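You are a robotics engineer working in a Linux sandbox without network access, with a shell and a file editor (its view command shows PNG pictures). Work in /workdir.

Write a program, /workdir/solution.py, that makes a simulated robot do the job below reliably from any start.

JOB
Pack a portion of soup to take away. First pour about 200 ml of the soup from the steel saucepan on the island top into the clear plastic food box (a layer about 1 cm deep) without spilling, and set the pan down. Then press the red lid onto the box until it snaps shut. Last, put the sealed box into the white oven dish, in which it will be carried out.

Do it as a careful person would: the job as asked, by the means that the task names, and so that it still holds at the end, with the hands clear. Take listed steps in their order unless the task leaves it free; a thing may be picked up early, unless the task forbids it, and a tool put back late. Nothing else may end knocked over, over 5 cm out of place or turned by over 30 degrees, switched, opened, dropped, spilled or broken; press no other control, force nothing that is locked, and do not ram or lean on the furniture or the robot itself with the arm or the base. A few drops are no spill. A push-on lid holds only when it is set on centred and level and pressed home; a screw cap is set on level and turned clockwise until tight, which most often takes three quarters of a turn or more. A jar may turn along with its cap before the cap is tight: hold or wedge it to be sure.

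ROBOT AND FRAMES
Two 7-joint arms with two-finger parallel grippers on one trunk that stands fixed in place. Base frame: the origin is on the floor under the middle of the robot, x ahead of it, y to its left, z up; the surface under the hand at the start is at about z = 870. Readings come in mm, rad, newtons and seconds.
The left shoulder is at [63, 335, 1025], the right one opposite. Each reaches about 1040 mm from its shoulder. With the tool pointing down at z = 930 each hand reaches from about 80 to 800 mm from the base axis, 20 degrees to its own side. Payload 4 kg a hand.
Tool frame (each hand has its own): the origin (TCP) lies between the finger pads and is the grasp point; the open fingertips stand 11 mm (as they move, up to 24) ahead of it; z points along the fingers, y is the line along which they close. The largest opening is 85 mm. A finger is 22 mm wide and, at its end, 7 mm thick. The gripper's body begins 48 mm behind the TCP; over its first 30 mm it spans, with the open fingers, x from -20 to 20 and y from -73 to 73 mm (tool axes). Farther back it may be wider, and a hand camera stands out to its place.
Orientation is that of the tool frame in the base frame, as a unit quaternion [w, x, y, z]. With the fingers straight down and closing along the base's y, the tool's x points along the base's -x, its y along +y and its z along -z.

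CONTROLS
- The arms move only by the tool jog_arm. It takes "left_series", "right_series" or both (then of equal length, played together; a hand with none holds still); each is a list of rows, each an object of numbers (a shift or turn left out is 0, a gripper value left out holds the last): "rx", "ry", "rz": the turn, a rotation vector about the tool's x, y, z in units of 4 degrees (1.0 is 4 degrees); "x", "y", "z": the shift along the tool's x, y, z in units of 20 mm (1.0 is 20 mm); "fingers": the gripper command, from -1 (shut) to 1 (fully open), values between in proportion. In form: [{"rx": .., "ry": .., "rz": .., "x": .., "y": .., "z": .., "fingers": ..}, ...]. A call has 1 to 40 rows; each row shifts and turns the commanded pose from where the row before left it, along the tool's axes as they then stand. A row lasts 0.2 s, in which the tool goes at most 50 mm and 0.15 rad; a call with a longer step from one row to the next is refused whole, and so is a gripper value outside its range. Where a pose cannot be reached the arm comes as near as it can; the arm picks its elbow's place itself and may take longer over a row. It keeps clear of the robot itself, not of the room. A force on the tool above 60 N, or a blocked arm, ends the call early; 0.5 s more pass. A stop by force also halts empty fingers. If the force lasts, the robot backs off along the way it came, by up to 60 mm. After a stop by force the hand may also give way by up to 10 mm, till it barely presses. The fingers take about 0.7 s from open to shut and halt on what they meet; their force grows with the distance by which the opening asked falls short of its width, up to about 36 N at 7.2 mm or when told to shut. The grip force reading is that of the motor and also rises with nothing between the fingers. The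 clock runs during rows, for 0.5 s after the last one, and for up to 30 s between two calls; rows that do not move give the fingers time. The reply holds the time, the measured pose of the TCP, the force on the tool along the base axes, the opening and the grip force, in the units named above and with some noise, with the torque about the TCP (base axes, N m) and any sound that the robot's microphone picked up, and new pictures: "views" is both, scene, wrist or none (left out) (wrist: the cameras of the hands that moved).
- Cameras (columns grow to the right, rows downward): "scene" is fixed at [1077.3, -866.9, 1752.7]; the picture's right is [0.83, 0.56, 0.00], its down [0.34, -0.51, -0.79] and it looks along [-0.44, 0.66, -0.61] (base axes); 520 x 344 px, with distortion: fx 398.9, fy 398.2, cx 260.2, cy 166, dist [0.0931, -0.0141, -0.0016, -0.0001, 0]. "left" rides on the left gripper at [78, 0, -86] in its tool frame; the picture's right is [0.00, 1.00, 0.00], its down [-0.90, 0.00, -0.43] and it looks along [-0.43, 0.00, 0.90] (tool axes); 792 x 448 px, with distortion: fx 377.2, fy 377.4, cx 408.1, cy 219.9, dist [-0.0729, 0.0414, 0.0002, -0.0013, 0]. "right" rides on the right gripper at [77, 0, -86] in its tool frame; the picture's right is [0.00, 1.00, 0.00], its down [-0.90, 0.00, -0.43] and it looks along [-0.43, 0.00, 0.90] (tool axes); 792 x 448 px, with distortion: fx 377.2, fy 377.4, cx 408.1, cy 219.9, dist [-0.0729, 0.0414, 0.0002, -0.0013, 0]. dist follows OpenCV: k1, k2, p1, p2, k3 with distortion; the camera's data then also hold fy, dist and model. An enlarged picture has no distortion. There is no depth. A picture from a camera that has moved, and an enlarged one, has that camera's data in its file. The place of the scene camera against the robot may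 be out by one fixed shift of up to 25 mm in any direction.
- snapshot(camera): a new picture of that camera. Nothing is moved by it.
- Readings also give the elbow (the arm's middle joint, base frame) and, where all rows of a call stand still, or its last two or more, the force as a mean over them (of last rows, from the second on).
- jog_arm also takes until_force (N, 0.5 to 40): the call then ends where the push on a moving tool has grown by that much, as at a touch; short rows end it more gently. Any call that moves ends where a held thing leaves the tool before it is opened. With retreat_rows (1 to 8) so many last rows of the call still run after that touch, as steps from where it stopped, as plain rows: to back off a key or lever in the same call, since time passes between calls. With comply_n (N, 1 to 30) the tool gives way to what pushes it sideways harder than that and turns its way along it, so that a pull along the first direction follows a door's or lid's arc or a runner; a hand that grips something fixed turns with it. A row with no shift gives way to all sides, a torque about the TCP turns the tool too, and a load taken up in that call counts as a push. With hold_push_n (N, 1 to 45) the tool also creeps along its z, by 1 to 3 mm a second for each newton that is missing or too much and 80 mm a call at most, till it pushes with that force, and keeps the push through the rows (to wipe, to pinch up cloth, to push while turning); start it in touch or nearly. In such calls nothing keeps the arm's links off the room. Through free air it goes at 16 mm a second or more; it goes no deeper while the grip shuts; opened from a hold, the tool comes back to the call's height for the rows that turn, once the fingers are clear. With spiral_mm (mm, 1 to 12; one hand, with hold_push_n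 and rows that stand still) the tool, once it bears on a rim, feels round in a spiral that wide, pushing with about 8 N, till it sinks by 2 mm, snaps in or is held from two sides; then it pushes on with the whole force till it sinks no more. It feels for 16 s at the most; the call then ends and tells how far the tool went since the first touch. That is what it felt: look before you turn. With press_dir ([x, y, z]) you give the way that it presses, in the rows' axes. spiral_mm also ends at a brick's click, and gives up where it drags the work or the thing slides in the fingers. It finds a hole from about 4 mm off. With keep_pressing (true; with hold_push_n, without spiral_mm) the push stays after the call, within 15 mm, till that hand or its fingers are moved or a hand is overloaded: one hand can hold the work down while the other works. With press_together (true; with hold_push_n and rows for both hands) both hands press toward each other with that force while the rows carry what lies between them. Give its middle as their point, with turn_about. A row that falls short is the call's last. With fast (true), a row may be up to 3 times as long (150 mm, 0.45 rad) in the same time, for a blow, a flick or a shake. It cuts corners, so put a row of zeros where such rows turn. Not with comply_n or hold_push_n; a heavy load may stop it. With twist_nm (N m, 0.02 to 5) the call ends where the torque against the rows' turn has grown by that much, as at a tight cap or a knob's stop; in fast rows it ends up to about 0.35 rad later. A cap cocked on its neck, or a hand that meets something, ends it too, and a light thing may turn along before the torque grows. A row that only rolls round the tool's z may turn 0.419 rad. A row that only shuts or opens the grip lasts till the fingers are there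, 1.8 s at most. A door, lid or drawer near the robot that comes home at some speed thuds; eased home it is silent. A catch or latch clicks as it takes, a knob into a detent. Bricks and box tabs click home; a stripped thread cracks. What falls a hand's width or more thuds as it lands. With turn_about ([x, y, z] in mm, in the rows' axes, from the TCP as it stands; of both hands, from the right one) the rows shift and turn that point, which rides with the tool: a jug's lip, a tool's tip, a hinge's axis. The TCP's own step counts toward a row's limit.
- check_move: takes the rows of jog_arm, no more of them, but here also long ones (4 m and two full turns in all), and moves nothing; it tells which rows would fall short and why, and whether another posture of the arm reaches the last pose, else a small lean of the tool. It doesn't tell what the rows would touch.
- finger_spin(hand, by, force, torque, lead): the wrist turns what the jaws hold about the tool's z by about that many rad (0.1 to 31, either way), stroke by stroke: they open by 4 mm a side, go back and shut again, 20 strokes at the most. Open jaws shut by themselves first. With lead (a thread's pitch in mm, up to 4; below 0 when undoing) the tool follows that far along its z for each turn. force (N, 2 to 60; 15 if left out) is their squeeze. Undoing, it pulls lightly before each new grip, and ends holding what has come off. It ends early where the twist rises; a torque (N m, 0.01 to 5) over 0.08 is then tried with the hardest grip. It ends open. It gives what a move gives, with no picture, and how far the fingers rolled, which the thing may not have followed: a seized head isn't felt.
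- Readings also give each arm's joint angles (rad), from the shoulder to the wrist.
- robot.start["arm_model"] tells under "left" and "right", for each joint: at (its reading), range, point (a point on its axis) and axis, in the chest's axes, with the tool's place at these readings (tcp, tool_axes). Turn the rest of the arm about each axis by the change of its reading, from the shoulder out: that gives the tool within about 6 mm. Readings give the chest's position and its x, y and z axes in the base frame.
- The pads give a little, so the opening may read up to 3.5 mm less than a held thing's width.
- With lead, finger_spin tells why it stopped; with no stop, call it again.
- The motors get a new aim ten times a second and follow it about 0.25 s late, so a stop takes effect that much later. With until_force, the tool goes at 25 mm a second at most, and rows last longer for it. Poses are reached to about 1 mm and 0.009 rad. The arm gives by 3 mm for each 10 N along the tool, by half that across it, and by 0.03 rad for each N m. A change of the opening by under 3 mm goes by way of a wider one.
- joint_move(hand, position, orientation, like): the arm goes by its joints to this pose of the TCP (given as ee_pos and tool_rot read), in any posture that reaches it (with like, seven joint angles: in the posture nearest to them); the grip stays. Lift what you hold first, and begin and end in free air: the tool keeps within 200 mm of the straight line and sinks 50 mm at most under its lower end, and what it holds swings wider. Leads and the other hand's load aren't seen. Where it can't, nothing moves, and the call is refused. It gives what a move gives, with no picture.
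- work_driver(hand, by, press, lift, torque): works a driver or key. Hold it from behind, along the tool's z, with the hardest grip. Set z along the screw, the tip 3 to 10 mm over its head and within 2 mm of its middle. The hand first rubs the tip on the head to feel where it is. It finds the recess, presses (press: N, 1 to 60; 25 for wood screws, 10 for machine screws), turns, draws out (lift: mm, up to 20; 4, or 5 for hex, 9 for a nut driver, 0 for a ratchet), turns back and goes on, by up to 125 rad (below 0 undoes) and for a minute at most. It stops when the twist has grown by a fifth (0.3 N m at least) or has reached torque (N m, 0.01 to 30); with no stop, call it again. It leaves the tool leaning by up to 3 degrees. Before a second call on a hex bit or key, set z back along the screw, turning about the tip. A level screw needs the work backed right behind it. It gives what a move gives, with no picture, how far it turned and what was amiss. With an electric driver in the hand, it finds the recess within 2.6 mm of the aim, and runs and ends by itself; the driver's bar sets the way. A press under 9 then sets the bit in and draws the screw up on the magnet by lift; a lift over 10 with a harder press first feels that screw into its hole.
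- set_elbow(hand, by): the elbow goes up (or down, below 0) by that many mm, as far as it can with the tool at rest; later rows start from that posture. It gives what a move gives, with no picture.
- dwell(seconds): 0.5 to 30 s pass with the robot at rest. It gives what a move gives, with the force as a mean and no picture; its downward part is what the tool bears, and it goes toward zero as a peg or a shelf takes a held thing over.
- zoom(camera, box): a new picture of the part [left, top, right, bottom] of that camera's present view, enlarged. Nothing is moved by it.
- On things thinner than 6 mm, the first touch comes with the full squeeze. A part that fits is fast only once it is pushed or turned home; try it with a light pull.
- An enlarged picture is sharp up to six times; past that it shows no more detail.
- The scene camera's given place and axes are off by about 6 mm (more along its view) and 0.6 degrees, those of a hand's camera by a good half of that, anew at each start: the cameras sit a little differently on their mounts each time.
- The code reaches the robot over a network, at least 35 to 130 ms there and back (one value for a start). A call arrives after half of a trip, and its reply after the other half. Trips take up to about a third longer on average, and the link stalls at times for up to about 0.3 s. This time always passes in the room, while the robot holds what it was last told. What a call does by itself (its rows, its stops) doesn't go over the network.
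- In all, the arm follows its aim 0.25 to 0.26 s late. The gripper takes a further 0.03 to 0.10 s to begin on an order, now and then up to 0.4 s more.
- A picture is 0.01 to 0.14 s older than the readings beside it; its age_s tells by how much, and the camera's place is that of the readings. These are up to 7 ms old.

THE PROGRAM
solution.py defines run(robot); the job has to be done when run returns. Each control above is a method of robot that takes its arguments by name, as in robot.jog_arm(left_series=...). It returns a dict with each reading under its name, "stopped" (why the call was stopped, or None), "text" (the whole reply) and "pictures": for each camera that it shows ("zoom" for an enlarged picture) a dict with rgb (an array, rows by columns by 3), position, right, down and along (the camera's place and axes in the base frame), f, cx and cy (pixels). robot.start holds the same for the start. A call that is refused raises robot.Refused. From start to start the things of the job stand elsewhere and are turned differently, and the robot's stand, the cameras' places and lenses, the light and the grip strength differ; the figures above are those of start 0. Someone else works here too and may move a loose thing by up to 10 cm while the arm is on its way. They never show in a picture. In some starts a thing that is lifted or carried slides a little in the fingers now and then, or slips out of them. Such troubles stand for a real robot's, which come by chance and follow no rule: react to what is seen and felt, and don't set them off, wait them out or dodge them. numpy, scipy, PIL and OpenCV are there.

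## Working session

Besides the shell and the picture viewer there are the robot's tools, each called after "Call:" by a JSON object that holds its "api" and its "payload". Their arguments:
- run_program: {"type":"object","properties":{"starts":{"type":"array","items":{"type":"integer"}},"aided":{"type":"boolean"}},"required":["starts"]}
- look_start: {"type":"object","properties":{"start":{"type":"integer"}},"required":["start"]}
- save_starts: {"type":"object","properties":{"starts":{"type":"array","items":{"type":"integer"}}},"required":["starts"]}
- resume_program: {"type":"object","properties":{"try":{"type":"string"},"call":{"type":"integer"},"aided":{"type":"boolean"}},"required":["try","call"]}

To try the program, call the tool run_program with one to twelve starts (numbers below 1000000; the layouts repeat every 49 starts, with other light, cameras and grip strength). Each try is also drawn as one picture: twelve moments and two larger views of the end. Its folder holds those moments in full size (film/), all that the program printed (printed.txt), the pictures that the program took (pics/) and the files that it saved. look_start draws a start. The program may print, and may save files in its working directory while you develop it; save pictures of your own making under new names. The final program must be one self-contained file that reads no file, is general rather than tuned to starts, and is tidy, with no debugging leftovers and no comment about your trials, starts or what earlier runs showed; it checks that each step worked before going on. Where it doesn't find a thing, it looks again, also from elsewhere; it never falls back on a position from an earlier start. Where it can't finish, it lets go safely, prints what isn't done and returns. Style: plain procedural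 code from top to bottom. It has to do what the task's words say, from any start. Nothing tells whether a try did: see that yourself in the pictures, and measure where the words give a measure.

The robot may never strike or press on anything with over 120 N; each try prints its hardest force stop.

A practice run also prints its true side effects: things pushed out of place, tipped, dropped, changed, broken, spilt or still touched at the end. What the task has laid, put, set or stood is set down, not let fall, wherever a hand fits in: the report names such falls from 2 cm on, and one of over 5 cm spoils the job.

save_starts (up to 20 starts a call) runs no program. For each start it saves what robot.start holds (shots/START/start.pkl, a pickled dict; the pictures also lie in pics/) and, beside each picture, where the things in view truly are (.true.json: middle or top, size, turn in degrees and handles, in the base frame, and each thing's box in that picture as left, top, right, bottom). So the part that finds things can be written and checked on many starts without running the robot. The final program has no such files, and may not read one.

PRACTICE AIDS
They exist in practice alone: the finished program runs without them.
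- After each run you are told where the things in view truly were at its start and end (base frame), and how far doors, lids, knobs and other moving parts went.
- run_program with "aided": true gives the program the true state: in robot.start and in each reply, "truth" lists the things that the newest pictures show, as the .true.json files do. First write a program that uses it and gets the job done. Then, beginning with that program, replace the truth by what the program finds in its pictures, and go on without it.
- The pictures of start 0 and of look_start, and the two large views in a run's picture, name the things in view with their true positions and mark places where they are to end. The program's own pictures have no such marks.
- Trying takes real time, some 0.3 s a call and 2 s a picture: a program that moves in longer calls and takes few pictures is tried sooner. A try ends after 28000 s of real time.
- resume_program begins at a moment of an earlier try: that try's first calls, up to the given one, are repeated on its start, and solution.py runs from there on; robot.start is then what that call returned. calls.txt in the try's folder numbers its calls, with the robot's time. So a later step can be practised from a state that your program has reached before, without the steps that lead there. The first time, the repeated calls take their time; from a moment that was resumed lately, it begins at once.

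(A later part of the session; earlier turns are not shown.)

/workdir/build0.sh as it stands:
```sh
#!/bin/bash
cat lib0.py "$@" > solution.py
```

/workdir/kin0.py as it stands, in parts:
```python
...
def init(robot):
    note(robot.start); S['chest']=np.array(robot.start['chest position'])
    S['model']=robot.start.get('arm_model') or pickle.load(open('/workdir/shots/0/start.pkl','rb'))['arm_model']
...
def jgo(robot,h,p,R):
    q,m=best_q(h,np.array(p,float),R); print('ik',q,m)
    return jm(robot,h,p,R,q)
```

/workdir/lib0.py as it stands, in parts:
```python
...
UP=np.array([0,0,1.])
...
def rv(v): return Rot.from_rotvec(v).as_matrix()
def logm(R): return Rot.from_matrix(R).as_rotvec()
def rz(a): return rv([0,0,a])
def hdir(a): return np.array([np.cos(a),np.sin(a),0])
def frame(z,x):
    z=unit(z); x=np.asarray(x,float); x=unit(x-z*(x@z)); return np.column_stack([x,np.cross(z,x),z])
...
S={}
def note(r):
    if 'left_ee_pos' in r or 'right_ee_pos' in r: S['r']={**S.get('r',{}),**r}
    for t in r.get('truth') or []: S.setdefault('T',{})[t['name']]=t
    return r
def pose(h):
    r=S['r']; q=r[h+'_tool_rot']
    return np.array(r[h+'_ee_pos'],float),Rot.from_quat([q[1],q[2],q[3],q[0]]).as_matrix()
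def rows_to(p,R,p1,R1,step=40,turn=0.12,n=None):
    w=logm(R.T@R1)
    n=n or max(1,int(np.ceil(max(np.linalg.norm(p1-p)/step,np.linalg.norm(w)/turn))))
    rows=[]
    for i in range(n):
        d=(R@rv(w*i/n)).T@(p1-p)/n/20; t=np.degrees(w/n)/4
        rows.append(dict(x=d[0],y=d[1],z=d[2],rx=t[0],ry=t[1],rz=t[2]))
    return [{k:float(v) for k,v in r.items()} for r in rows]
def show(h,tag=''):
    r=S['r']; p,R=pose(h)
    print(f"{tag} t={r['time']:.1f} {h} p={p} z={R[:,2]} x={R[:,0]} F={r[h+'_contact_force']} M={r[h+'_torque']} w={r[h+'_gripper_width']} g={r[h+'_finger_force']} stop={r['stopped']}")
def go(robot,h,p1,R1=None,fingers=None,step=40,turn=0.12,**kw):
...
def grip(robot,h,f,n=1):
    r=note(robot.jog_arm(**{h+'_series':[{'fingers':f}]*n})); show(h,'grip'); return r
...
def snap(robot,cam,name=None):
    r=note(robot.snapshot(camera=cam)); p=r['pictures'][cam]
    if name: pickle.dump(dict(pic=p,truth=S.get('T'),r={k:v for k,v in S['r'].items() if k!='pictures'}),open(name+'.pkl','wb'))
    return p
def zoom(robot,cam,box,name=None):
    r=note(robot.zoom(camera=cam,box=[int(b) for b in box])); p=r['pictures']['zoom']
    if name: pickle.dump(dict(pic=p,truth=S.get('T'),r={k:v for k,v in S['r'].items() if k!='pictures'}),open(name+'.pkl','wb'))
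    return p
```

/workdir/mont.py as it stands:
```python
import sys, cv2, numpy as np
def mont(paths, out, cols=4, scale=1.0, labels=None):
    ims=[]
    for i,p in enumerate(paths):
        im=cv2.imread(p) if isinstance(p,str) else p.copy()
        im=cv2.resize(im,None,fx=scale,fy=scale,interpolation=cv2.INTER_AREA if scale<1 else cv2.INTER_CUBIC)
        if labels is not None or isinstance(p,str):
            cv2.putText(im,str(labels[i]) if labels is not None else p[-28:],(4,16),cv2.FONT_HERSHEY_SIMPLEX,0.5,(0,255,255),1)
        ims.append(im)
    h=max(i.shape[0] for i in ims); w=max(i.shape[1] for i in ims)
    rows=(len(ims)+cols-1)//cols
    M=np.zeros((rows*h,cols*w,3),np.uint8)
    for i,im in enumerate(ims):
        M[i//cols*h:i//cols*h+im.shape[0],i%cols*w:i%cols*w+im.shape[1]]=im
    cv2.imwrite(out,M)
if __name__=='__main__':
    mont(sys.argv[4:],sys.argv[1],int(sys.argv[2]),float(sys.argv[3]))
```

View /workdir/view/a.png

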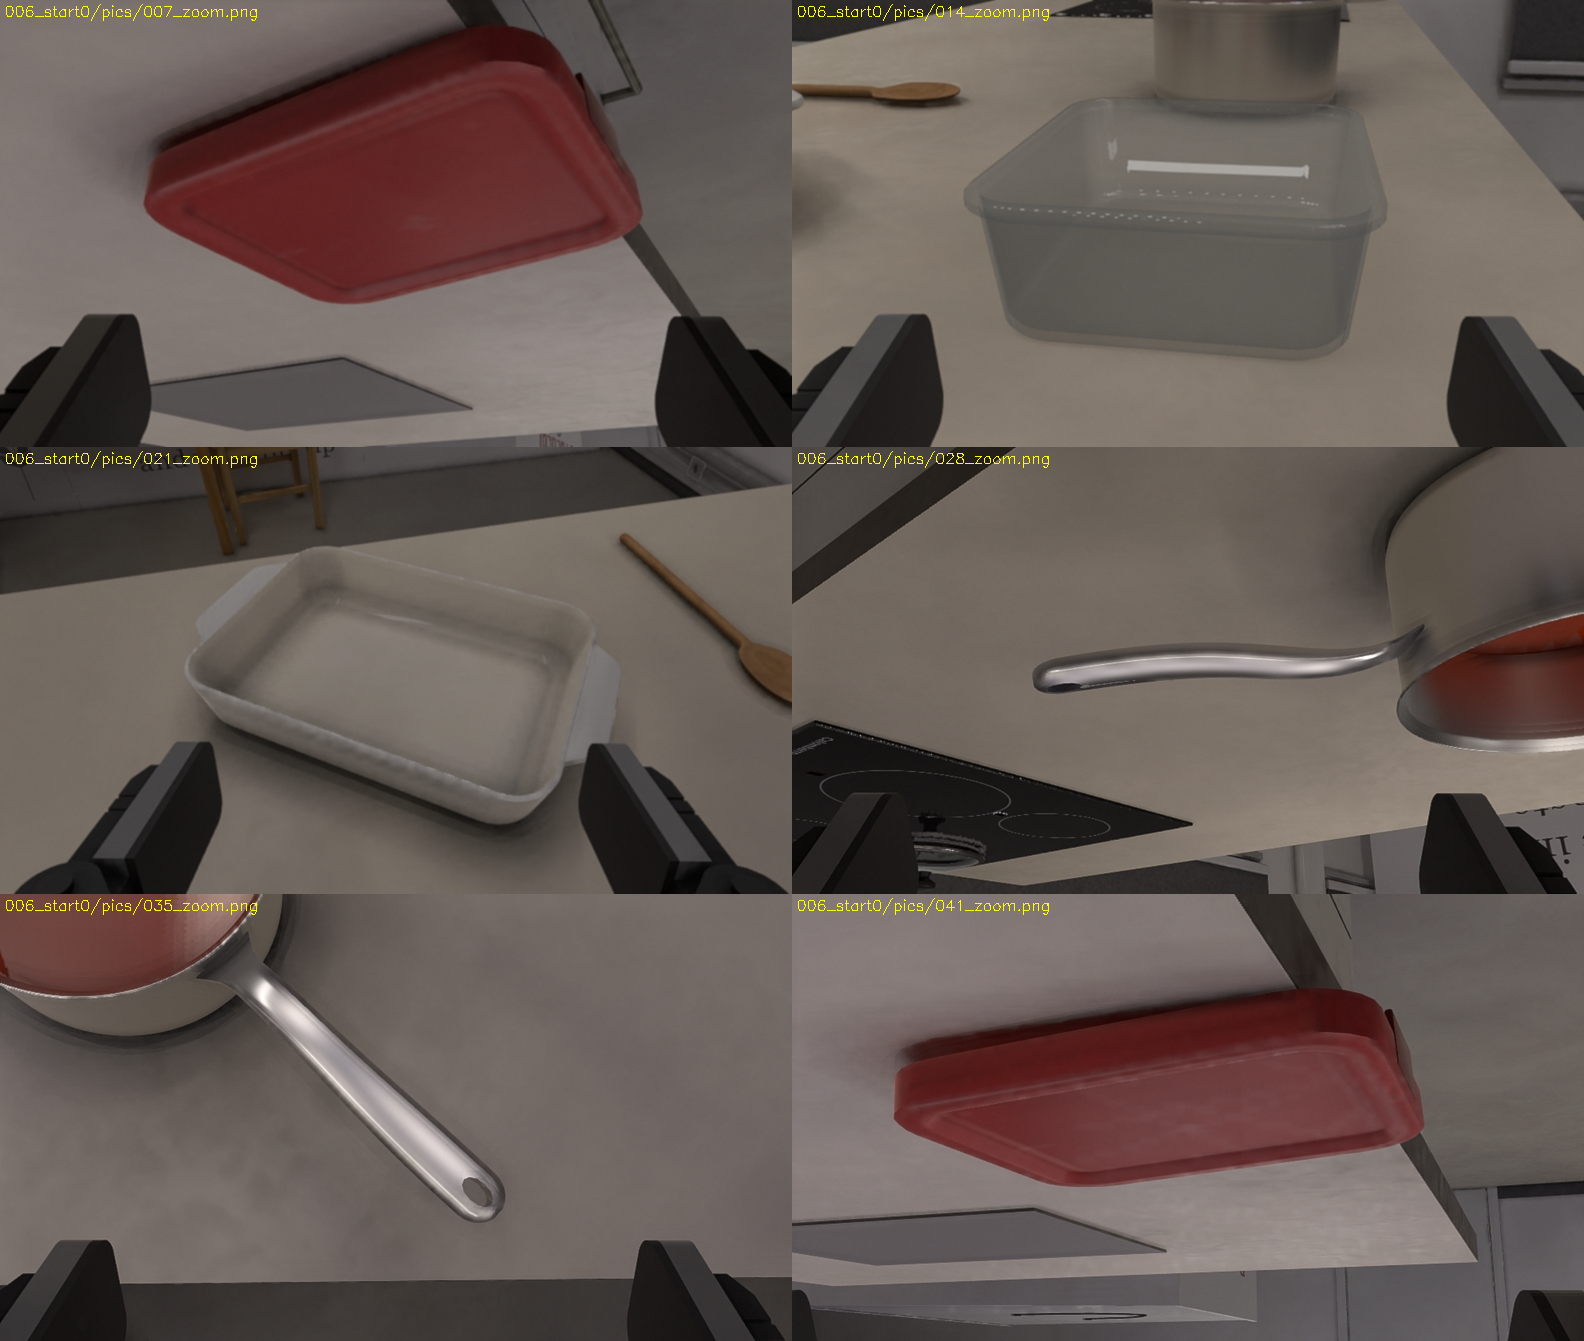

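```bash
cd /workdir; cat > vt.py <<'E'
import numpy as np, cv2, pickle, json
np.set_printoptions(precision=1, suppress=True, linewidth=200)
def proj(pic,P):
    P=np.asarray(P,float); d=P-pic['position']
    z=d@pic['along']; x=d@pic['right']/z; y=d@pic['down']/z
    if pic.get('dist') is not None:
        k1,k2,p1,p2,k3=pic['dist']; r=x*x+y*y; s=1+r*(k1+r*(k2+r*k3))
        x,y=x*s+2*p1*x*y+p2*(r+2*x*x),y*s+p1*(r+2*y*y)+2*p2*x*y
    return np.stack([pic['cx']+pic['f']*x,pic['cy']+pic.get('fy',pic['f'])*y],-1)
def plane_view(pic,o,u,v,ur,vr,s=4,grid=10):
    U,V=np.meshgrid(np.arange(ur[0],ur[1],1/s),np.arange(vr[1],vr[0],-1/s))
    px=proj(pic,np.asarray(o)+U[...,None]*np.asarray(u)+V[...,None]*np.asarray(v)).astype(np.float32)
    im=cv2.remap(np.ascontiguousarray(pic['rgb'][...,::-1]),px[...,0],px[...,1],cv2.INTER_CUBIC)
    im=cv2.convertScaleAbs(im,alpha=1.5)
    ov=im.copy()
    if grid:
      for a in np.arange(np.ceil(ur[0]/grid)*grid,ur[1],grid):
        x=int((a-ur[0])*s); cv2.line(ov,(x,0),(x,im.shape[0]),(255,255,0),1)
        if a%(2*grid)==0: cv2.putText(im,f'{a:.0f}',(x+1,10),0,0.35,(0,255,255),1); cv2.putText(ov,f'{a:.0f}',(x+1,10),0,0.35,(0,255,255),1)
      for a in np.arange(np.ceil(vr[0]/grid)*grid,vr[1],grid):
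        y=int((vr[1]-a)*s); cv2.line(ov,(0,y),(im.shape[1],y),(255,255,0),1); cv2.putText(im,f'{a:.0f}',(1,y-1),0,0.35,(0,255,255),1); cv2.putText(ov,f'{a:.0f}',(1,y-1),0,0.35,(0,255,255),1)
    return cv2.addWeighted(im,0.8,ov,0.2,0)
def L(p): return pickle.load(open(p,'rb'))['pic']
def loadpic(png):
    d=json.load(open(png[:-4]+'.json')); d={k:(np.array(v) if isinstance(v,list) else v) for k,v in d.items()}
    d['rgb']=cv2.imread(png)[...,::-1].copy(); return d
E
python3 - <<'E'
from vt import *; from mont import mont
R='runs/006_start0/'
a=np.radians(-134); u=np.array([np.cos(a),np.sin(a),0]); v=np.cross([0,0,1],u); c=np.array([480,-446,870])-83*u
ims=[plane_view(L(R+'pan1_z0.pkl'),c,u,[0,0,1],(60,270),(50,115)),
plane_view(L(R+'pan2_z0.pkl'),c+[0,0,87],u,v,(60,270),(-32,33)),
plane_view(L(R+'lid2_z0.pkl'),[390,270-82.5,870],[1,0,0],[0,0,1],(-105,105),(-20,45)),
plane_view(L(R+'box1_z0.pkl'),[522,-12+86,870],[1,0,0],[0,0,1],(-105,105),(-5,70))]
mont(ims,'view/a.png',2,1)
E
```

```text
(no output)
```

View /workdir/view/a.png

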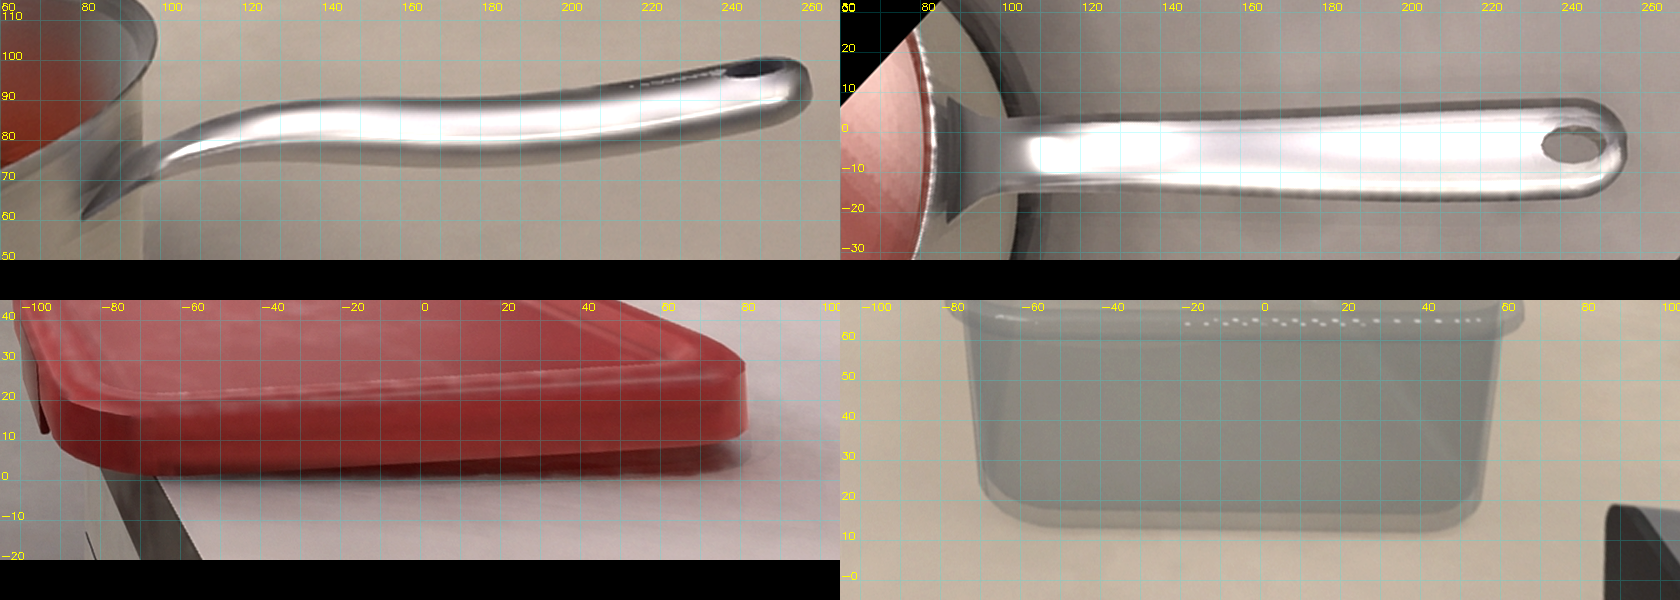

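```bash
cd /workdir; cat > e3.py <<'E'
def touch(robot,h,d,dist,f=2,step=1.5):
    p,R=pose(h); n=int(np.ceil(dist/step)); rows=rows_to(p,R,p+np.array(d)*dist,R,n=min(n,40))
    r=note(robot.jog_arm(**{h+'_series':rows},until_force=f)); show(h,'touch'); return r
def dw(robot,h,s=2):
    r=note(robot.dwell(seconds=s)); print('   mean',r[h+'_mean force']); show(h,'dwell'); return r
def run(robot):
    init(robot); T=S['T']
    lid=np.array(T['lid']['centre']); box=np.array(T['food box']['centre']); pan=np.array(T['saucepan']['centre'])
    D=frame([0,0,-1],[-1,0,0])
    grip(robot,'left',-1)
    for dy in [0,50,60,70,76,84]:
        go(robot,'left',[360,270+dy,925],D); touch(robot,'left',[0,0,-1],30); dw(robot,'left',1); go(robot,'left',[360,270+dy,925],D)
    go(robot,'left',[360,100,925],D); touch(robot,'left',[0,0,-1],40); dw(robot,'left',1)
    go(robot,'left',[360,270,1100],D)
    u=hdir(np.radians(T['saucepan']['yaw'])); c=pan-83*u; c[2]=870
    g=c+135*u+[0,0,80]; R=frame([0,0,-1],u)
    jgo(robot,'right',g+[0,0,130],R); go(robot,'right',g,R,fingers=0); grip(robot,'right',-1); dw(robot,'right')
    for k in range(4):
        go(robot,'right',pose('right')[0]+[0,0,10],step=3); dw(robot,'right')
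    zoom(robot,'scene',[65,185,245,305])
    print(S['T']['saucepan'])
    dw(robot,'right',5); snap(robot,'right'); print(S['T']['saucepan'])
E
./build0.sh kin0.py e3.py
```

```text
(no output)
```

Call:
{"api": "run_program", "payload": {"starts": [0], "aided": true}}

```text
start 0: the program ran to its end; ended at 90 s after 44 calls; force stops 0; side effects: saucepan is still touched; picture: runs/007_start0/film.png
truly, at the start (base frame, mm): saucepan middle [480.0, -446.0, 919.0], turned -134.0 degrees; food box middle [522.0, -12.0, 900.0], turned -88.0 degrees; oven dish middle [909.0, 31.0, 900.0], turned -129.0 degrees; lid middle [390.0, 270.0, 883.0], turned 180.0 degrees
truly, at the end (base frame, mm): saucepan middle [475.0, -452.0, 947.0], turned -134.0 degrees; food box middle [522.0, -12.0, 900.0], turned -88.0 degrees; oven dish middle [909.0, 31.0, 900.0], turned -129.0 degrees; lid middle [390.0, 270.0, 883.0], turned 180.0 degrees
080.6] z=[ 0.  0. -1.] x=[-0.69 -0.72 -0.  ] F=[0.1, 0.2, 1.1] M=[-0.01, 0.01, 0.02] w=85.0 g=0.0 stop=None
   q [-0.733, 0.281, -0.471, 1.45, 0.124, 1.442, -2.075]
go err=2.4,0.2 t=64.6 right p=[ 445.8 -483.8  951.3] z=[ 0. -0. -1.] x=[-0.69 -0.72  0.  ] F=[-0.6, -0.6, 0.4] M=[-0.01, 0.0, 0.01] w=42.9 g=0.1 stop=None
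grip t=65.8 right p=[ 445.6 -483.6  951. ] z=[-0. -0. -1.] x=[-0.7  -0.72  0.  ] F=[0.1, 0.5, -0.2] M=[-0.11, -0.06, -0.09] w=20.0 g=35.7 stop=None
   mean [-1.6, 0.4, 0.46]
dwell t=68.3 right p=[ 445.7 -483.7  951. ] z=[ 0.  0. -1.] x=[-0.7  -0.72 -0.  ] F=[-1.6, 1.0, 1.3] M=[-0.1, -0.17, 0.13] w=20.0 g=36.0 stop=None
go err=3.0,0.1 t=69.7 right p=[ 444.7 -483.9  958.2] z=[-0. -0. -1.] x=[-0.7  -0.72  0.  ] F=[-0.3, 0.4, -6.6] M=[0.01, 0.01, 0.03] w=20.0 g=35.7 stop=None
   mean [0.03, 0.19, -5.2]
dwell t=72.3 right p=[ 444.6 -483.9  958.2] z=[ 0.  0. -1.] x=[-0.7  -0.72 -0.  ] F=[0.3, -1.0, -5.8] M=[0.01, 0.0, 0.05] w=20.0 g=35.8 stop=None
go err=1.1,0.2 t=73.7 right p=[ 443.9 -484.   967.4] z=[-0. -0. -1.] x=[-0.7  -0.72  0.  ] F=[2.0, 0.2, -5.9] M=[-0.06, 0.02, -0.01] w=20.0 g=36.0 stop=None
   mean [0.53, 0.73, -5.39]
dwell t=76.2 right p=[ 443.9 -483.9  967.7] z=[-0. -0. -1.] x=[-0.7  -0.72  0.  ] F=[0.0, 1.7, -5.4] M=[-0.02, -0.04, -0.01] w=20.0 g=35.9 stop=None
go err=1.2,0.2 t=77.6 right p=[ 444.9 -484.5  977.7] z=[-0. -0. -1.] x=[-0.7  -0.72  0.  ] F=[0.4, 0.6, -5.3] M=[0.02, 0.06, 0.11] w=20.0 g=35.8 stop=None
   mean [0.19, 0.88, -5.38]
dwell t=80.2 right p=[ 444.9 -484.5  977.7] z=[-0. -0. -1.] x=[-0.7  -0.72  0.  ] F=[0.6, 0.8, -4.8] M=[0.03, 0.04, 0.09] w=20.0 g=35.4 stop=None
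go err=1.8,0.1 t=81.6 right p=[ 444.6 -484.2  989.5] z=[ 0.  0. -1.] x=[-0.7  -0.72 -0.  ] F=[-0.5, 1.7, -5.4] M=[0.03, -0.03, 0.06] w=20.0 g=35.8 stop=None
   mean [0.32, 0.83, -5.3]
dwell t=84.2 right p=[ 444.6 -484.1  989.7] z=[ 0.  0. -1.] x=[-0.7  -0.72 -0.  ] F=[1.2, 1.1, -5.3] M=[-0.02, 0.06, 0.03] w=20.0 g=36.0 stop=None
{'name': 'saucepan', 'centre': [475.0, -452.0, 947.0], 'size': [344.0, 178.0, 97.0], 'yaw': -134.0, 'tilt': 10, 'foot_top_z': [868.0, 1026.0], 'handles': [[406.0, -525.0, 1002.0]]}
   mean [0.35, 0.59, -5.21]
dwell t=89.8 right p=[ 444.6 -484.1  989.7] z=[ 0.  0. -1.] x=[-0.7  -0.72 -0.  ] F=[0.6, 1.1, -4.9] M=[0.05, 0.03, 0.05] w=20.0 g=35.3 stop=None
{'name': 'saucepan', 'centre': [475.0, -452.0, 947.0], 'size': [344.0, 178.0, 97.0], 'yaw': -134.0, 'tilt': 10, 'foot_top_z': [868.0, 1026.0], 'handles': [[405.0, -525.0, 1003.0]]}
```

```bash
cd /workdir; R=$(ls -d runs/* | tail -1); grep -v "^go" $R/printed.txt | cut -c1-220; python3 mont.py view/a.png 2 1 $(ls $R/pics/*.png | grep -v 000_)
```

```text
grip t=1.4 left p=[ 361.9  103.9 1141.5] z=[ 0.  0. -1.] x=[-1.  0.  0.] F=[0.1, -0.2, -0.9] M=[0.01, 0.03, 0.01] w=0.0 g=29.5 stop=None
touch t=6.6 left p=[359.  269.6 909.9] z=[ 0.  0. -1.] x=[-1.  0.  0.] F=[-0.8, 0.6, 1.3] M=[0.03, -0.02, 0.0] w=0.0 g=26.0 stop=stopped in row 12 (left hand): the force on the tool changed by as much as was asked; the c
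   mean [-0.39, 0.03, 0.45]
dwell t=8.2 left p=[359.1 269.6 910. ] z=[ 0.  0. -1.] x=[-1.  0.  0.] F=[-1.1, -0.2, 0.6] M=[0.0, 0.03, -0.01] w=0.0 g=26.0 stop=None
touch t=13.1 left p=[359.8 319.3 910.1] z=[ 0.  0. -1.] x=[-1.  0.  0.] F=[0.7, -0.8, -0.8] M=[-0.01, 0.0, -0.04] w=0.0 g=26.2 stop=stopped in row 12 (left hand): the force on the tool changed by as much as was asked; th
   mean [-0.37, -0.01, 0.45]
dwell t=14.7 left p=[360.  319.4 910.2] z=[ 0.  0. -1.] x=[-1.  0.  0.] F=[0.3, 0.1, -0.1] M=[0.02, -0.02, 0.0] w=0.0 g=25.4 stop=None
touch t=19.2 left p=[360.7 329.3 910.1] z=[ 0.  0. -1.] x=[-1.  0.  0.] F=[-0.1, -0.4, 0.9] M=[0.02, -0.01, 0.0] w=0.0 g=25.8 stop=stopped in row 12 (left hand): the force on the tool changed by as much as was asked; the
   mean [-0.45, -0.01, 0.18]
dwell t=20.8 left p=[360.8 329.4 910.1] z=[ 0.  0. -1.] x=[-1.  0.  0.] F=[-0.3, -0.5, 0.2] M=[0.02, 0.04, 0.03] w=0.0 g=26.0 stop=None
touch t=24.8 left p=[359.9 340.7 913.9] z=[ 0.  0. -1.] x=[-1.  0.  0.] F=[-0.2, 0.3, 0.8] M=[-0.01, -0.02, 0.03] w=0.0 g=28.3 stop=stopped in row 10 (left hand): the force on the tool changed by as much as was asked; th
   mean [-0.16, -0.15, 0.79]
dwell t=26.4 left p=[359.9 340.7 913.9] z=[ 0.  0. -1.] x=[-1.  0.  0.] F=[-0.2, -0.8, 0.3] M=[-0.01, 0.01, 0.0] w=0.0 g=28.8 stop=None
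touch t=30.4 left p=[360.9 345.8 913.9] z=[-0.    0.01 -1.  ] x=[-1. -0.  0.] F=[0.4, 0.2, 0.9] M=[0.01, -0.02, 0.01] w=0.0 g=28.7 stop=stopped in row 9 (left hand): the force on the tool changed by as much as was asked;
   mean [0.04, 0.24, 0.27]
dwell t=31.9 left p=[360.9 345.8 913.9] z=[-0.    0.01 -1.  ] x=[-1. -0.  0.] F=[0.3, 0.6, 0.2] M=[0.0, 0.03, 0.0] w=0.0 g=28.5 stop=None
touch t=36.0 left p=[360.9 353.2 912.9] z=[ 0.   -0.01 -1.  ] x=[-1.   -0.01 -0.  ] F=[-0.9, 0.2, 1.7] M=[-0.01, -0.02, 0.01] w=0.0 g=28.9 stop=stopped in row 9 (left hand): the force on the tool changed by as much as wa
   mean [-0.15, -0.06, 0.97]
dwell t=37.5 left p=[360.9 353.3 912.9] z=[ 0.   -0.01 -1.  ] x=[-1. -0. -0.] F=[0.5, -0.4, 0.1] M=[-0.01, 0.03, -0.03] w=0.0 g=29.2 stop=None
touch t=45.4 left p=[359.5  98.5 893.9] z=[-0. -0. -1.] x=[-1.  0. -0.] F=[-0.1, 0.2, 0.1] M=[0.0, -0.03, -0.02] w=0.0 g=28.4 stop=stopped in row 23 (left hand): the force on the tool changed by as much as was asked; the
   mean [-0.07, 0.15, 0.37]
dwell t=46.9 left p=[359.5  98.4 893.9] z=[-0. -0. -1.] x=[-1.  0. -0.] F=[-0.2, 0.2, -0.2] M=[-0.02, 0.0, 0.0] w=0.0 g=29.2 stop=None
ik [-0.78  0.29 -0.54  1.45  0.15  1.44 -2.1 ] 0.6002069936199441
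jm t=63.2 right p=[ 443.8 -483.3 1080.6] z=[ 0.  0. -1.] x=[-0.69 -0.72 -0.  ] F=[0.1, 0.2, 1.1] M=[-0.01, 0.01, 0.02] w=85.0 g=0.0 stop=None
   q [-0.733, 0.281, -0.471, 1.45, 0.124, 1.442, -2.075]
grip t=65.8 right p=[ 445.6 -483.6  951. ] z=[-0. -0. -1.] x=[-0.7  -0.72  0.  ] F=[0.1, 0.5, -0.2] M=[-0.11, -0.06, -0.09] w=20.0 g=35.7 stop=None
   mean [-1.6, 0.4, 0.46]
dwell t=68.3 right p=[ 445.7 -483.7  951. ] z=[ 0.  0. -1.] x=[-0.7  -0.72 -0.  ] F=[-1.6, 1.0, 1.3] M=[-0.1, -0.17, 0.13] w=20.0 g=36.0 stop=None
   mean [0.03, 0.19, -5.2]
dwell t=72.3 right p=[ 444.6 -483.9  958.2] z=[ 0.  0. -1.] x=[-0.7  -0.72 -0.  ] F=[0.3, -1.0, -5.8] M=[0.01, 0.0, 0.05] w=20.0 g=35.8 stop=None
   mean [0.53, 0.73, -5.39]
dwell t=76.2 right p=[ 443.9 -483.9  967.7] z=[-0. -0. -1.] x=[-0.7  -0.72  0.  ] F=[0.0, 1.7, -5.4] M=[-0.02, -0.04, -0.01] w=20.0 g=35.9 stop=None
   mean [0.19, 0.88, -5.38]
dwell t=80.2 right p=[ 444.9 -484.5  977.7] z=[-0. -0. -1.] x=[-0.7  -0.72  0.  ] F=[0.6, 0.8, -4.8] M=[0.03, 0.04, 0.09] w=20.0 g=35.4 stop=None
   mean [0.32, 0.83, -5.3]
dwell t=84.2 right p=[ 444.6 -484.1  989.7] z=[ 0.  0. -1.] x=[-0.7  -0.72 -0.  ] F=[1.2, 1.1, -5.3] M=[-0.02, 0.06, 0.03] w=20.0 g=36.0 stop=None
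{'name': 'saucepan', 'centre': [475.0, -452.0, 947.0], 'size': [344.0, 178.0, 97.0], 'yaw': -134.0, 'tilt': 10, 'foot_top_z': [868.0, 1026.0], 'handles': [[406.0, -525.0, 1002.0]]}
   mean [0.35, 0.59, -5.21]
dwell t=89.8 right p=[ 444.6 -484.1  989.7] z=[ 0.  0. -1.] x=[-0.7  -0.72 -0.  ] F=[0.6, 1.1, -4.9] M=[0.05, 0.03, 0.05] w=20.0 g=35.3 stop=None
{'name': 'saucepan', 'centre': [475.0, -452.0, 947.0], 'size': [344.0, 178.0, 97.0], 'yaw': -134.0, 'tilt': 10, 'foot_top_z': [868.0, 1026.0], 'handles': [[405.0, -525.0, 1003.0]]}
```

View /workdir/view/a.png

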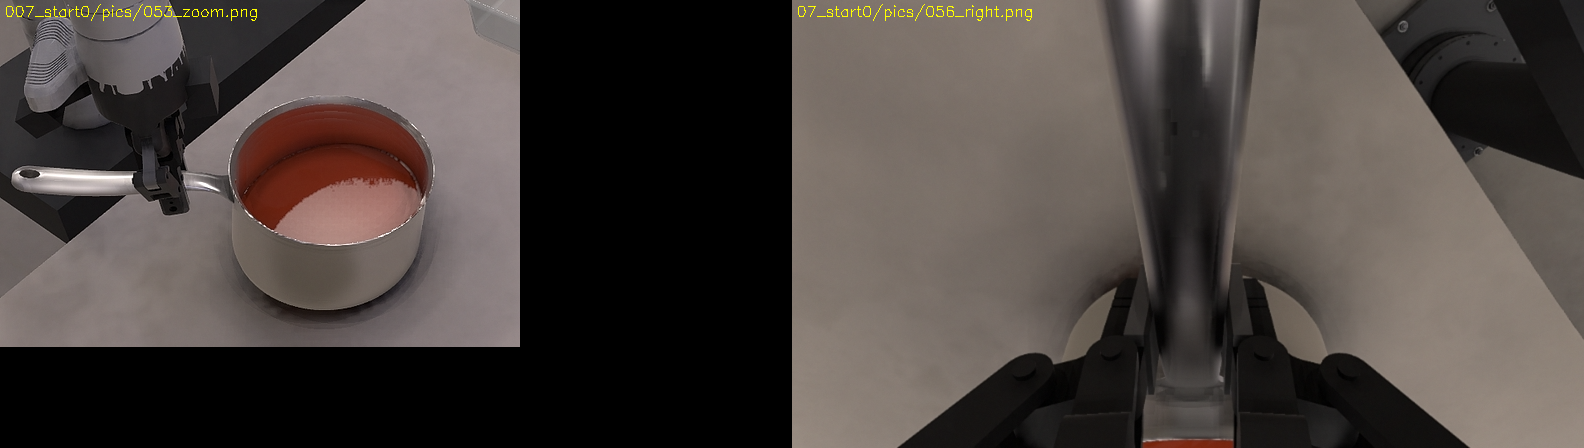

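```bash
cd /workdir; cat >> kin0.py <<'E'
def touch(robot,h,d,dist,f=2,step=1.5):
    p,R=pose(h); n=int(np.ceil(dist/step)); rows=rows_to(p,R,p+np.array(d)*dist,R,n=min(n,40))
    r=note(robot.jog_arm(**{h+'_series':rows},until_force=f)); show(h,'touch'); return r
def dw(robot,h,s=2):
    r=note(robot.dwell(seconds=s)); show(h,f"dwell mean {r[h+'_mean force']}"); return r
def tr(robot,name,box=None):
    if box is None: snap(robot,'scene')
    else: zoom(robot,'scene',box)
    t=S['T'][name]; print('   TRUE',name,t['centre'],'yaw',t['yaw'],'tilt',t['tilt'],t['foot_top_z'],t.get('handles'))
    return t
E
sed -i "s/stop={r\['stopped'\]}/stop={str(r['stopped'])[:30]}/" lib0.py
cat > e4.py <<'E'
def run(robot):
    init(robot); T=S['T']
    lid=np.array(T['lid']['centre']); box=np.array(T['food box']['centre']); pan=np.array(T['saucepan']['centre'])
    # lid ridge
    D=frame([0,0,-1],[-1,0,0])
    go(robot,'left',[390,270+76,940],D,fingers=-0.35); touch(robot,'left',[0,0,-1],40); 
    grip(robot,'left',-1); dw(robot,'left',1); go(robot,'left',pose('left')[0]+[0,0,40],step=10); dw(robot,'left',3)
    tr(robot,'lid',[220,90,330,165]); snap(robot,'left')
    u=hdir(np.radians(T['saucepan']['yaw'])); c=pan-83*u; c[2]=870
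    a=np.radians(33)
    g=c+140*u+[0,0,82]; R=frame(-u*np.cos(a)-UP*np.sin(a),UP)
    jgo(robot,'right',g+[0,0,130],R); go(robot,'right',g+[0,0,20],R,fingers=0); touch(robot,'right',[0,0,-1],20); grip(robot,'right',-1); dw(robot,'right')
    tr(robot,'saucepan',[45,165,245,305])
    for k in range(4):
        go(robot,'right',pose('right')[0]+[0,0,12],step=3); dw(robot,'right')
    tr(robot,'saucepan',[45,165,245,305])
    dw(robot,'right',5); snap(robot,'right'); print(S['T']['saucepan'])
E
./build0.sh kin0.py e4.py
cat > last.sh <<'E'
#!/bin/bash
R=$(ls -d runs/* | tail -1); cut -c1-${W:-200} $R/printed.txt | grep -v "${1:-^zzz}"; python3 mont.py view/a.png ${2:-3} ${3:-1} $(ls $R/pics/*.png | grep -v /000_)
E
chmod +x last.sh
```

```text
(no output)
```

Call:
{"api": "run_program", "payload": {"starts": [0], "aided": true}}

```text
start 0: the program ran to its end; ended at 49 s after 25 calls; force stops 0; side effects: saucepan is still touched; food box/cap is still touched; picture: runs/008_start0/film.png
truly, at the start (base frame, mm): saucepan middle [480.0, -446.0, 919.0], turned -134.0 degrees; food box middle [522.0, -12.0, 900.0], turned -88.0 degrees; oven dish middle [909.0, 31.0, 900.0], turned -129.0 degrees; lid middle [390.0, 270.0, 883.0], turned 180.0 degrees
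truly, at the end (base frame, mm): saucepan middle [480.0, -446.0, 966.0], turned -134.0 degrees; food box middle [522.0, -12.0, 900.0], turned -88.0 degrees; oven dish middle [909.0, 31.0, 900.0], turned -129.0 degrees; lid middle [391.0, 269.0, 921.0], turned 180.0 degrees
4] x=[0.37 0.39 0.84] F=[0.5, 0.3, -0.2] M=[-0.05, -0.02, 0.01] w=42.2 g=0.1 stop=None
touch t=22.6 right p=[ 440.1 -487.2  966.8] z=[ 0.58  0.6  -0.54] x=[0.37 0.39 0.84] F=[-0.1, 0.0, 0.9] M=[-0.03, 0.0, 0.01] w=42.2 g=0.0 stop=stopped in row 6 (right hand):
grip t=23.7 right p=[ 440.7 -486.6  966.9] z=[ 0.58  0.6  -0.54] x=[0.38 0.39 0.84] F=[-0.6, -0.6, 0.7] M=[0.06, 0.13, 0.26] w=19.6 g=36.5 stop=None
dwell mean [-0.15, 0.57, 0.48] t=26.3 right p=[ 440.8 -486.7  966.9] z=[ 0.58  0.6  -0.54] x=[0.38 0.39 0.84] F=[0.9, 0.5, 0.0] M=[-0.05, -0.23, -0.1] w=19.6 g=35.8 stop=None
   TRUE saucepan [480.0, -446.0, 919.0] yaw -134.0 tilt 0 [870.0, 967.0] [[404.0, -525.0, 955.0]]
go err=3.2,2.1 t=27.7 right p=[ 441.  -486.6  975.7] z=[ 0.57  0.59 -0.57] x=[0.4  0.41 0.82] F=[-0.8, 0.1, -10.6] M=[-0.81, 0.84, 0.08] w=19.6 g=35.3 stop=None
dwell mean [-0.45, 0.06, -10.5] t=30.3 right p=[ 441.3 -486.3  976. ] z=[ 0.57  0.59 -0.57] x=[0.4  0.41 0.82] F=[-1.0, 0.5, -10.3] M=[-0.88, 0.85, 0.05] w=19.6 g=35.4 stop=None
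go err=2.5,2.1 t=32.6 right p=[ 440.6 -487.5  990.1] z=[ 0.58  0.6  -0.54] x=[0.37 0.4  0.84] F=[0.0, 0.7, -12.3] M=[-1.11, 1.07, -0.05] w=19.6 g=35.5 stop=None
dwell mean [0.02, 0.19, -11.94] t=35.1 right p=[ 440.6 -487.2  990.4] z=[ 0.58  0.6  -0.54] x=[0.37 0.39 0.84] F=[0.1, 0.9, -12.3] M=[-1.12, 1.06, -0.01] w=19.6 g=35.6 stop=None
go err=0.5,0.2 t=36.5 right p=[ 440.9 -486.9 1002.7] z=[ 0.58  0.61 -0.54] x=[0.37 0.39 0.84] F=[-0.2, 0.5, -12.1] M=[-1.1, 1.05, -0.01] w=19.6 g=36.0 stop=None
dwell mean [0.11, -0.04, -12.07] t=39.1 right p=[ 440.9 -486.9 1002.5] z=[ 0.58  0.6  -0.54] x=[0.37 0.39 0.84] F=[0.5, -0.1, -11.8] M=[-1.1, 1.03, 0.0] w=19.6 g=36.4 stop=None
go err=0.7,0.0 t=40.5 right p=[ 440.7 -487.1 1015.1] z=[ 0.58  0.6  -0.54] x=[0.37 0.39 0.84] F=[0.0, -1.2, -12.1] M=[-1.07, 1.05, 0.01] w=19.6 g=35.8 stop=None
dwell mean [-0.01, -0.02, -12.18] t=43.0 right p=[ 440.5 -486.5 1015. ] z=[ 0.58  0.6  -0.54] x=[0.37 0.39 0.84] F=[-0.1, 0.3, -12.7] M=[-1.13, 1.06, -0.01] w=19.6 g=35.7 stop=None
   TRUE saucepan [480.0, -446.0, 966.0] yaw -134.0 tilt 0 [916.0, 1017.0] [[404.0, -525.0, 1003.0]]
dwell mean [0.03, -0.06, -11.96] t=48.7 right p=[ 440.5 -486.5 1015. ] z=[ 0.58  0.6  -0.54] x=[0.37 0.39 0.84] F=[0.0, -0.8, -12.2] M=[-1.12, 1.05, 0.01] w=19.6 g=35.6 stop=None
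{'name': 'saucepan', 'centre': [480.0, -446.0, 966.0], 'size': [344.0, 178.0, 97.0], 'yaw': -134.0, 'tilt': 0, 'foot_top_z': [916.0, 1017.0], 'handles': [[404.0, -525.0, 1003.0]]}
```

```bash
cd /workdir; ./last.sh "^go" 3 0.8
```

```text
touch t=7.5 left p=[389.4 345.9 911.6] z=[ 0.  0. -1.] x=[-1.  0.  0.] F=[-0.2, 0.7, 0.7] M=[-0.05, -0.03, 0.0] w=27.6 g=0.1 stop=stopped in row 21 (left hand):
grip t=8.5 left p=[389.5 345.8 912.2] z=[ 0.  0. -1.] x=[-1.  0.  0.] F=[0.2, 0.2, 2.0] M=[-0.02, -0.01, -0.02] w=12.2 g=35.4 stop=None
dwell mean [0.37, 0.04, 1.89] t=10.1 left p=[389.4 345.8 912.2] z=[ 0.  0. -1.] x=[-1.  0.  0.] F=[-0.5, -0.3, 1.5] M=[-0.02, -0.02, 0.0] w=12.2 g=35.6 stop=None
dwell mean [0.04, -0.15, -0.61] t=15.1 left p=[389.8 345.8 951. ] z=[ 0.  0. -1.] x=[-1.  0.  0.] F=[-0.1, 0.1, 0.3] M=[0.04, -0.03, 0.03] w=12.2 g=36.1 stop=None
   TRUE lid [391.0, 269.0, 922.0] yaw 180.0 tilt 3 [907.0, 936.0] None
ik [-0.95  0.33  0.12  1.83 -0.97  1.5   2.23] 0.5451215650964831
jm t=19.7 right p=[ 440.4 -487.1 1082.5] z=[ 0.58  0.6  -0.55] x=[0.38 0.39 0.84] F=[-0.7, -0.2, 0.1] M=[-0.01, 0.01, 0.01] w=85.0 g=0.0 stop=None
   q [-0.953, 0.325, 0.12, 1.827, -0.967, 1.496, 2.22]
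touch t=22.6 right p=[ 440.1 -487.2  966.8] z=[ 0.58  0.6  -0.54] x=[0.37 0.39 0.84] F=[-0.1, 0.0, 0.9] M=[-0.03, 0.0, 0.01] w=42.2 g=0.0 stop=stopped in row 6 (right hand):
grip t=23.7 right p=[ 440.7 -486.6  966.9] z=[ 0.58  0.6  -0.54] x=[0.38 0.39 0.84] F=[-0.6, -0.6, 0.7] M=[0.06, 0.13, 0.26] w=19.6 g=36.5 stop=None
dwell mean [-0.15, 0.57, 0.48] t=26.3 right p=[ 440.8 -486.7  966.9] z=[ 0.58  0.6  -0.54] x=[0.38 0.39 0.84] F=[0.9, 0.5, 0.0] M=[-0.05, -0.23, -0.1] w=19.6 g=35.8 stop=None
   TRUE saucepan [480.0, -446.0, 919.0] yaw -134.0 tilt 0 [870.0, 967.0] [[404.0, -525.0, 955.0]]
dwell mean [-0.45, 0.06, -10.5] t=30.3 right p=[ 441.3 -486.3  976. ] z=[ 0.57  0.59 -0.57] x=[0.4  0.41 0.82] F=[-1.0, 0.5, -10.3] M=[-0.88, 0.85, 0.05] w=19.6 g=35.4 stop=None
dwell mean [0.02, 0.19, -11.94] t=35.1 right p=[ 440.6 -487.2  990.4] z=[ 0.58  0.6  -0.54] x=[0.37 0.39 0.84] F=[0.1, 0.9, -12.3] M=[-1.12, 1.06, -0.01] w=19.6 g=35.6 stop=None
dwell mean [0.11, -0.04, -12.07] t=39.1 right p=[ 440.9 -486.9 1002.5] z=[ 0.58  0.6  -0.54] x=[0.37 0.39 0.84] F=[0.5, -0.1, -11.8] M=[-1.1, 1.03, 0.0] w=19.6 g=36.4 stop=None
dwell mean [-0.01, -0.02, -12.18] t=43.0 right p=[ 440.5 -486.5 1015. ] z=[ 0.58  0.6  -0.54] x=[0.37 0.39 0.84] F=[-0.1, 0.3, -12.7] M=[-1.13, 1.06, -0.01] w=19.6 g=35.7 stop=None
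   TRUE saucepan [480.0, -446.0, 966.0] yaw -134.0 tilt 0 [916.0, 1017.0] [[404.0, -525.0, 1003.0]]
dwell mean [0.03, -0.06, -11.96] t=48.7 right p=[ 440.5 -486.5 1015. ] z=[ 0.58  0.6  -0.54] x=[0.37 0.39 0.84] F=[0.0, -0.8, -12.2] M=[-1.12, 1.05, 0.01] w=19.6 g=35.6 stop=None
{'name': 'saucepan', 'centre': [480.0, -446.0, 966.0], 'size': [344.0, 178.0, 97.0], 'yaw': -134.0, 'tilt': 0, 'foot_top_z': [916.0, 1017.0], 'handles': [[404.0, -525.0, 1003.0]]}
```

View /workdir/view/a.png

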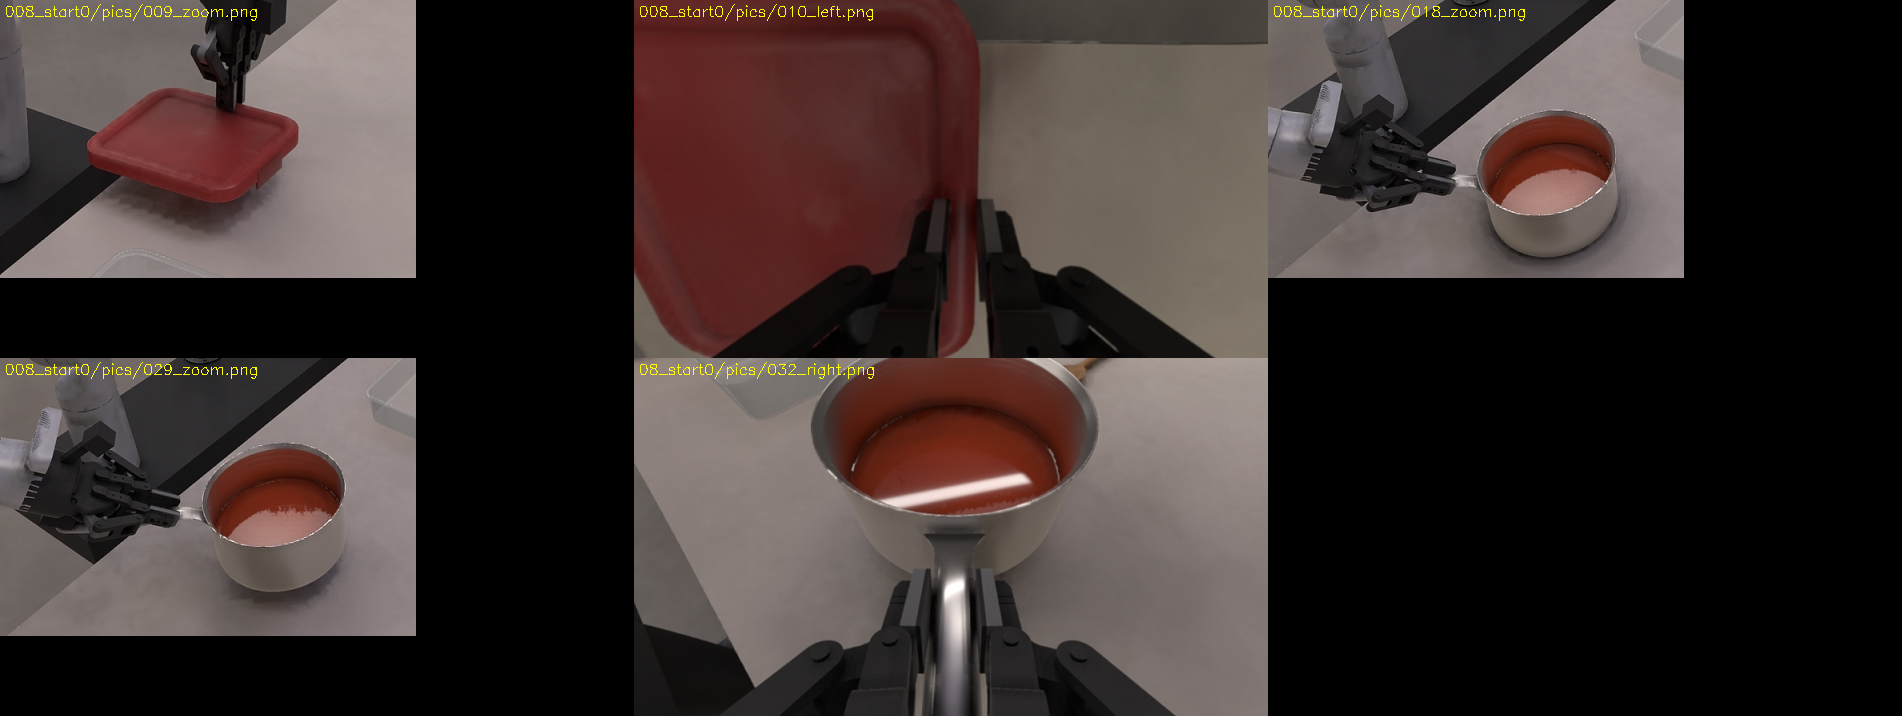

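```bash
cd /workdir; cat >> kin0.py <<'E'
def follow(robot,h,poses,start=None,step=40,turn=0.12,**kw):
    p,R=start or pose(h); rows=[]
    for p1,R1 in poses:
        rows+=rows_to(p,R,p1,R1,step,turn); p,R=p1,R1
    for i in range(0,len(rows),40):
        r=note(robot.jog_arm(**{h+'_series':rows[i:i+40]},**kw))
        if r['stopped']: print('STOP',r['stopped']); break
    return r
E
cat > e5.py <<'E'
def run(robot):
    init(robot); snap(robot,'scene'); T=S['T']
    go(robot,'left',pose('left')[0]+[0,100,60])
    box=np.array(T['food box']['centre']); pan=np.array(T['saucepan']['centre'])
    u=hdir(np.radians(T['saucepan']['yaw'])); c=pan-83*u; c[2]=pan[2]-48.5
    P0=frame(UP,-u); p,R=pose('right'); lip=c-89*u+97*UP
    lp=P0.T@(p-lip); lR=P0.T@R
    def at(lip,yaw,th):
        P=rz(yaw)@rv([0,np.radians(th),0]); return lip+P@lp,P@lR
    yaw=np.radians(90); d=hdir(yaw); L=np.array([box[0],box[1],0])-20*d
    def lz(th): return 870+61+10+min(92*np.cos(np.radians(th)),65/np.tan(np.radians(max(th,1))))
    go(robot,'right',p+[0,0,40],step=15)
    cur=at(L+UP*(lz(0)+10),yaw,0)
    follow(robot,'right',[cur],step=15,turn=0.06); dw(robot,'right',4)
    th0=0
    for th in [20,30,36,39,42,44,46,48,50,52,54,56,58,60,62]:
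        path=[at(L+UP*lz(t),yaw,t) for t in np.linspace(th0,th,int(np.ceil((th-th0)/1.5))+1)[1:]]
        follow(robot,'right',path,start=cur); cur=path[-1]; th0=th
        f=[]; 
        for k in range(3):
            r=note(robot.dwell(seconds=2)); f.append(r['right_mean force'][2])
        p,R=pose('right')
        print(th,f,r['right_torque'],'err',p-cur[0],np.degrees(logm(R@cur[1].T)),r.get('sound'))
        if th in(30,44,50,56): tr(robot,'saucepan',[170,110,320,215]); snap(robot,'right')
        if f[-1]>-10.1: break
    tr(robot,'saucepan',[170,110,320,215])
    path=[at(L+UP*lz(t),yaw,t) for t in np.linspace(th0,0,25)[1:]]
    follow(robot,'right',path,start=cur); dw(robot,'right',5)
    follow(robot,'right',[at(lip+UP*40,np.arctan2(-u[1],-u[0]),0)],step=15,turn=0.06)
    go(robot,'right',pose('right')[0]-UP*70,step=15); touch(robot,'right',[0,0,-1],30,f=11); dw(robot,'right',1); grip(robot,'right',0)
    go(robot,'right',pose('right')[0]+UP*100)
    tr(robot,'saucepan',[170,110,320,215])
E
./build0.sh kin0.py e5.py
```

```text
(no output)
```

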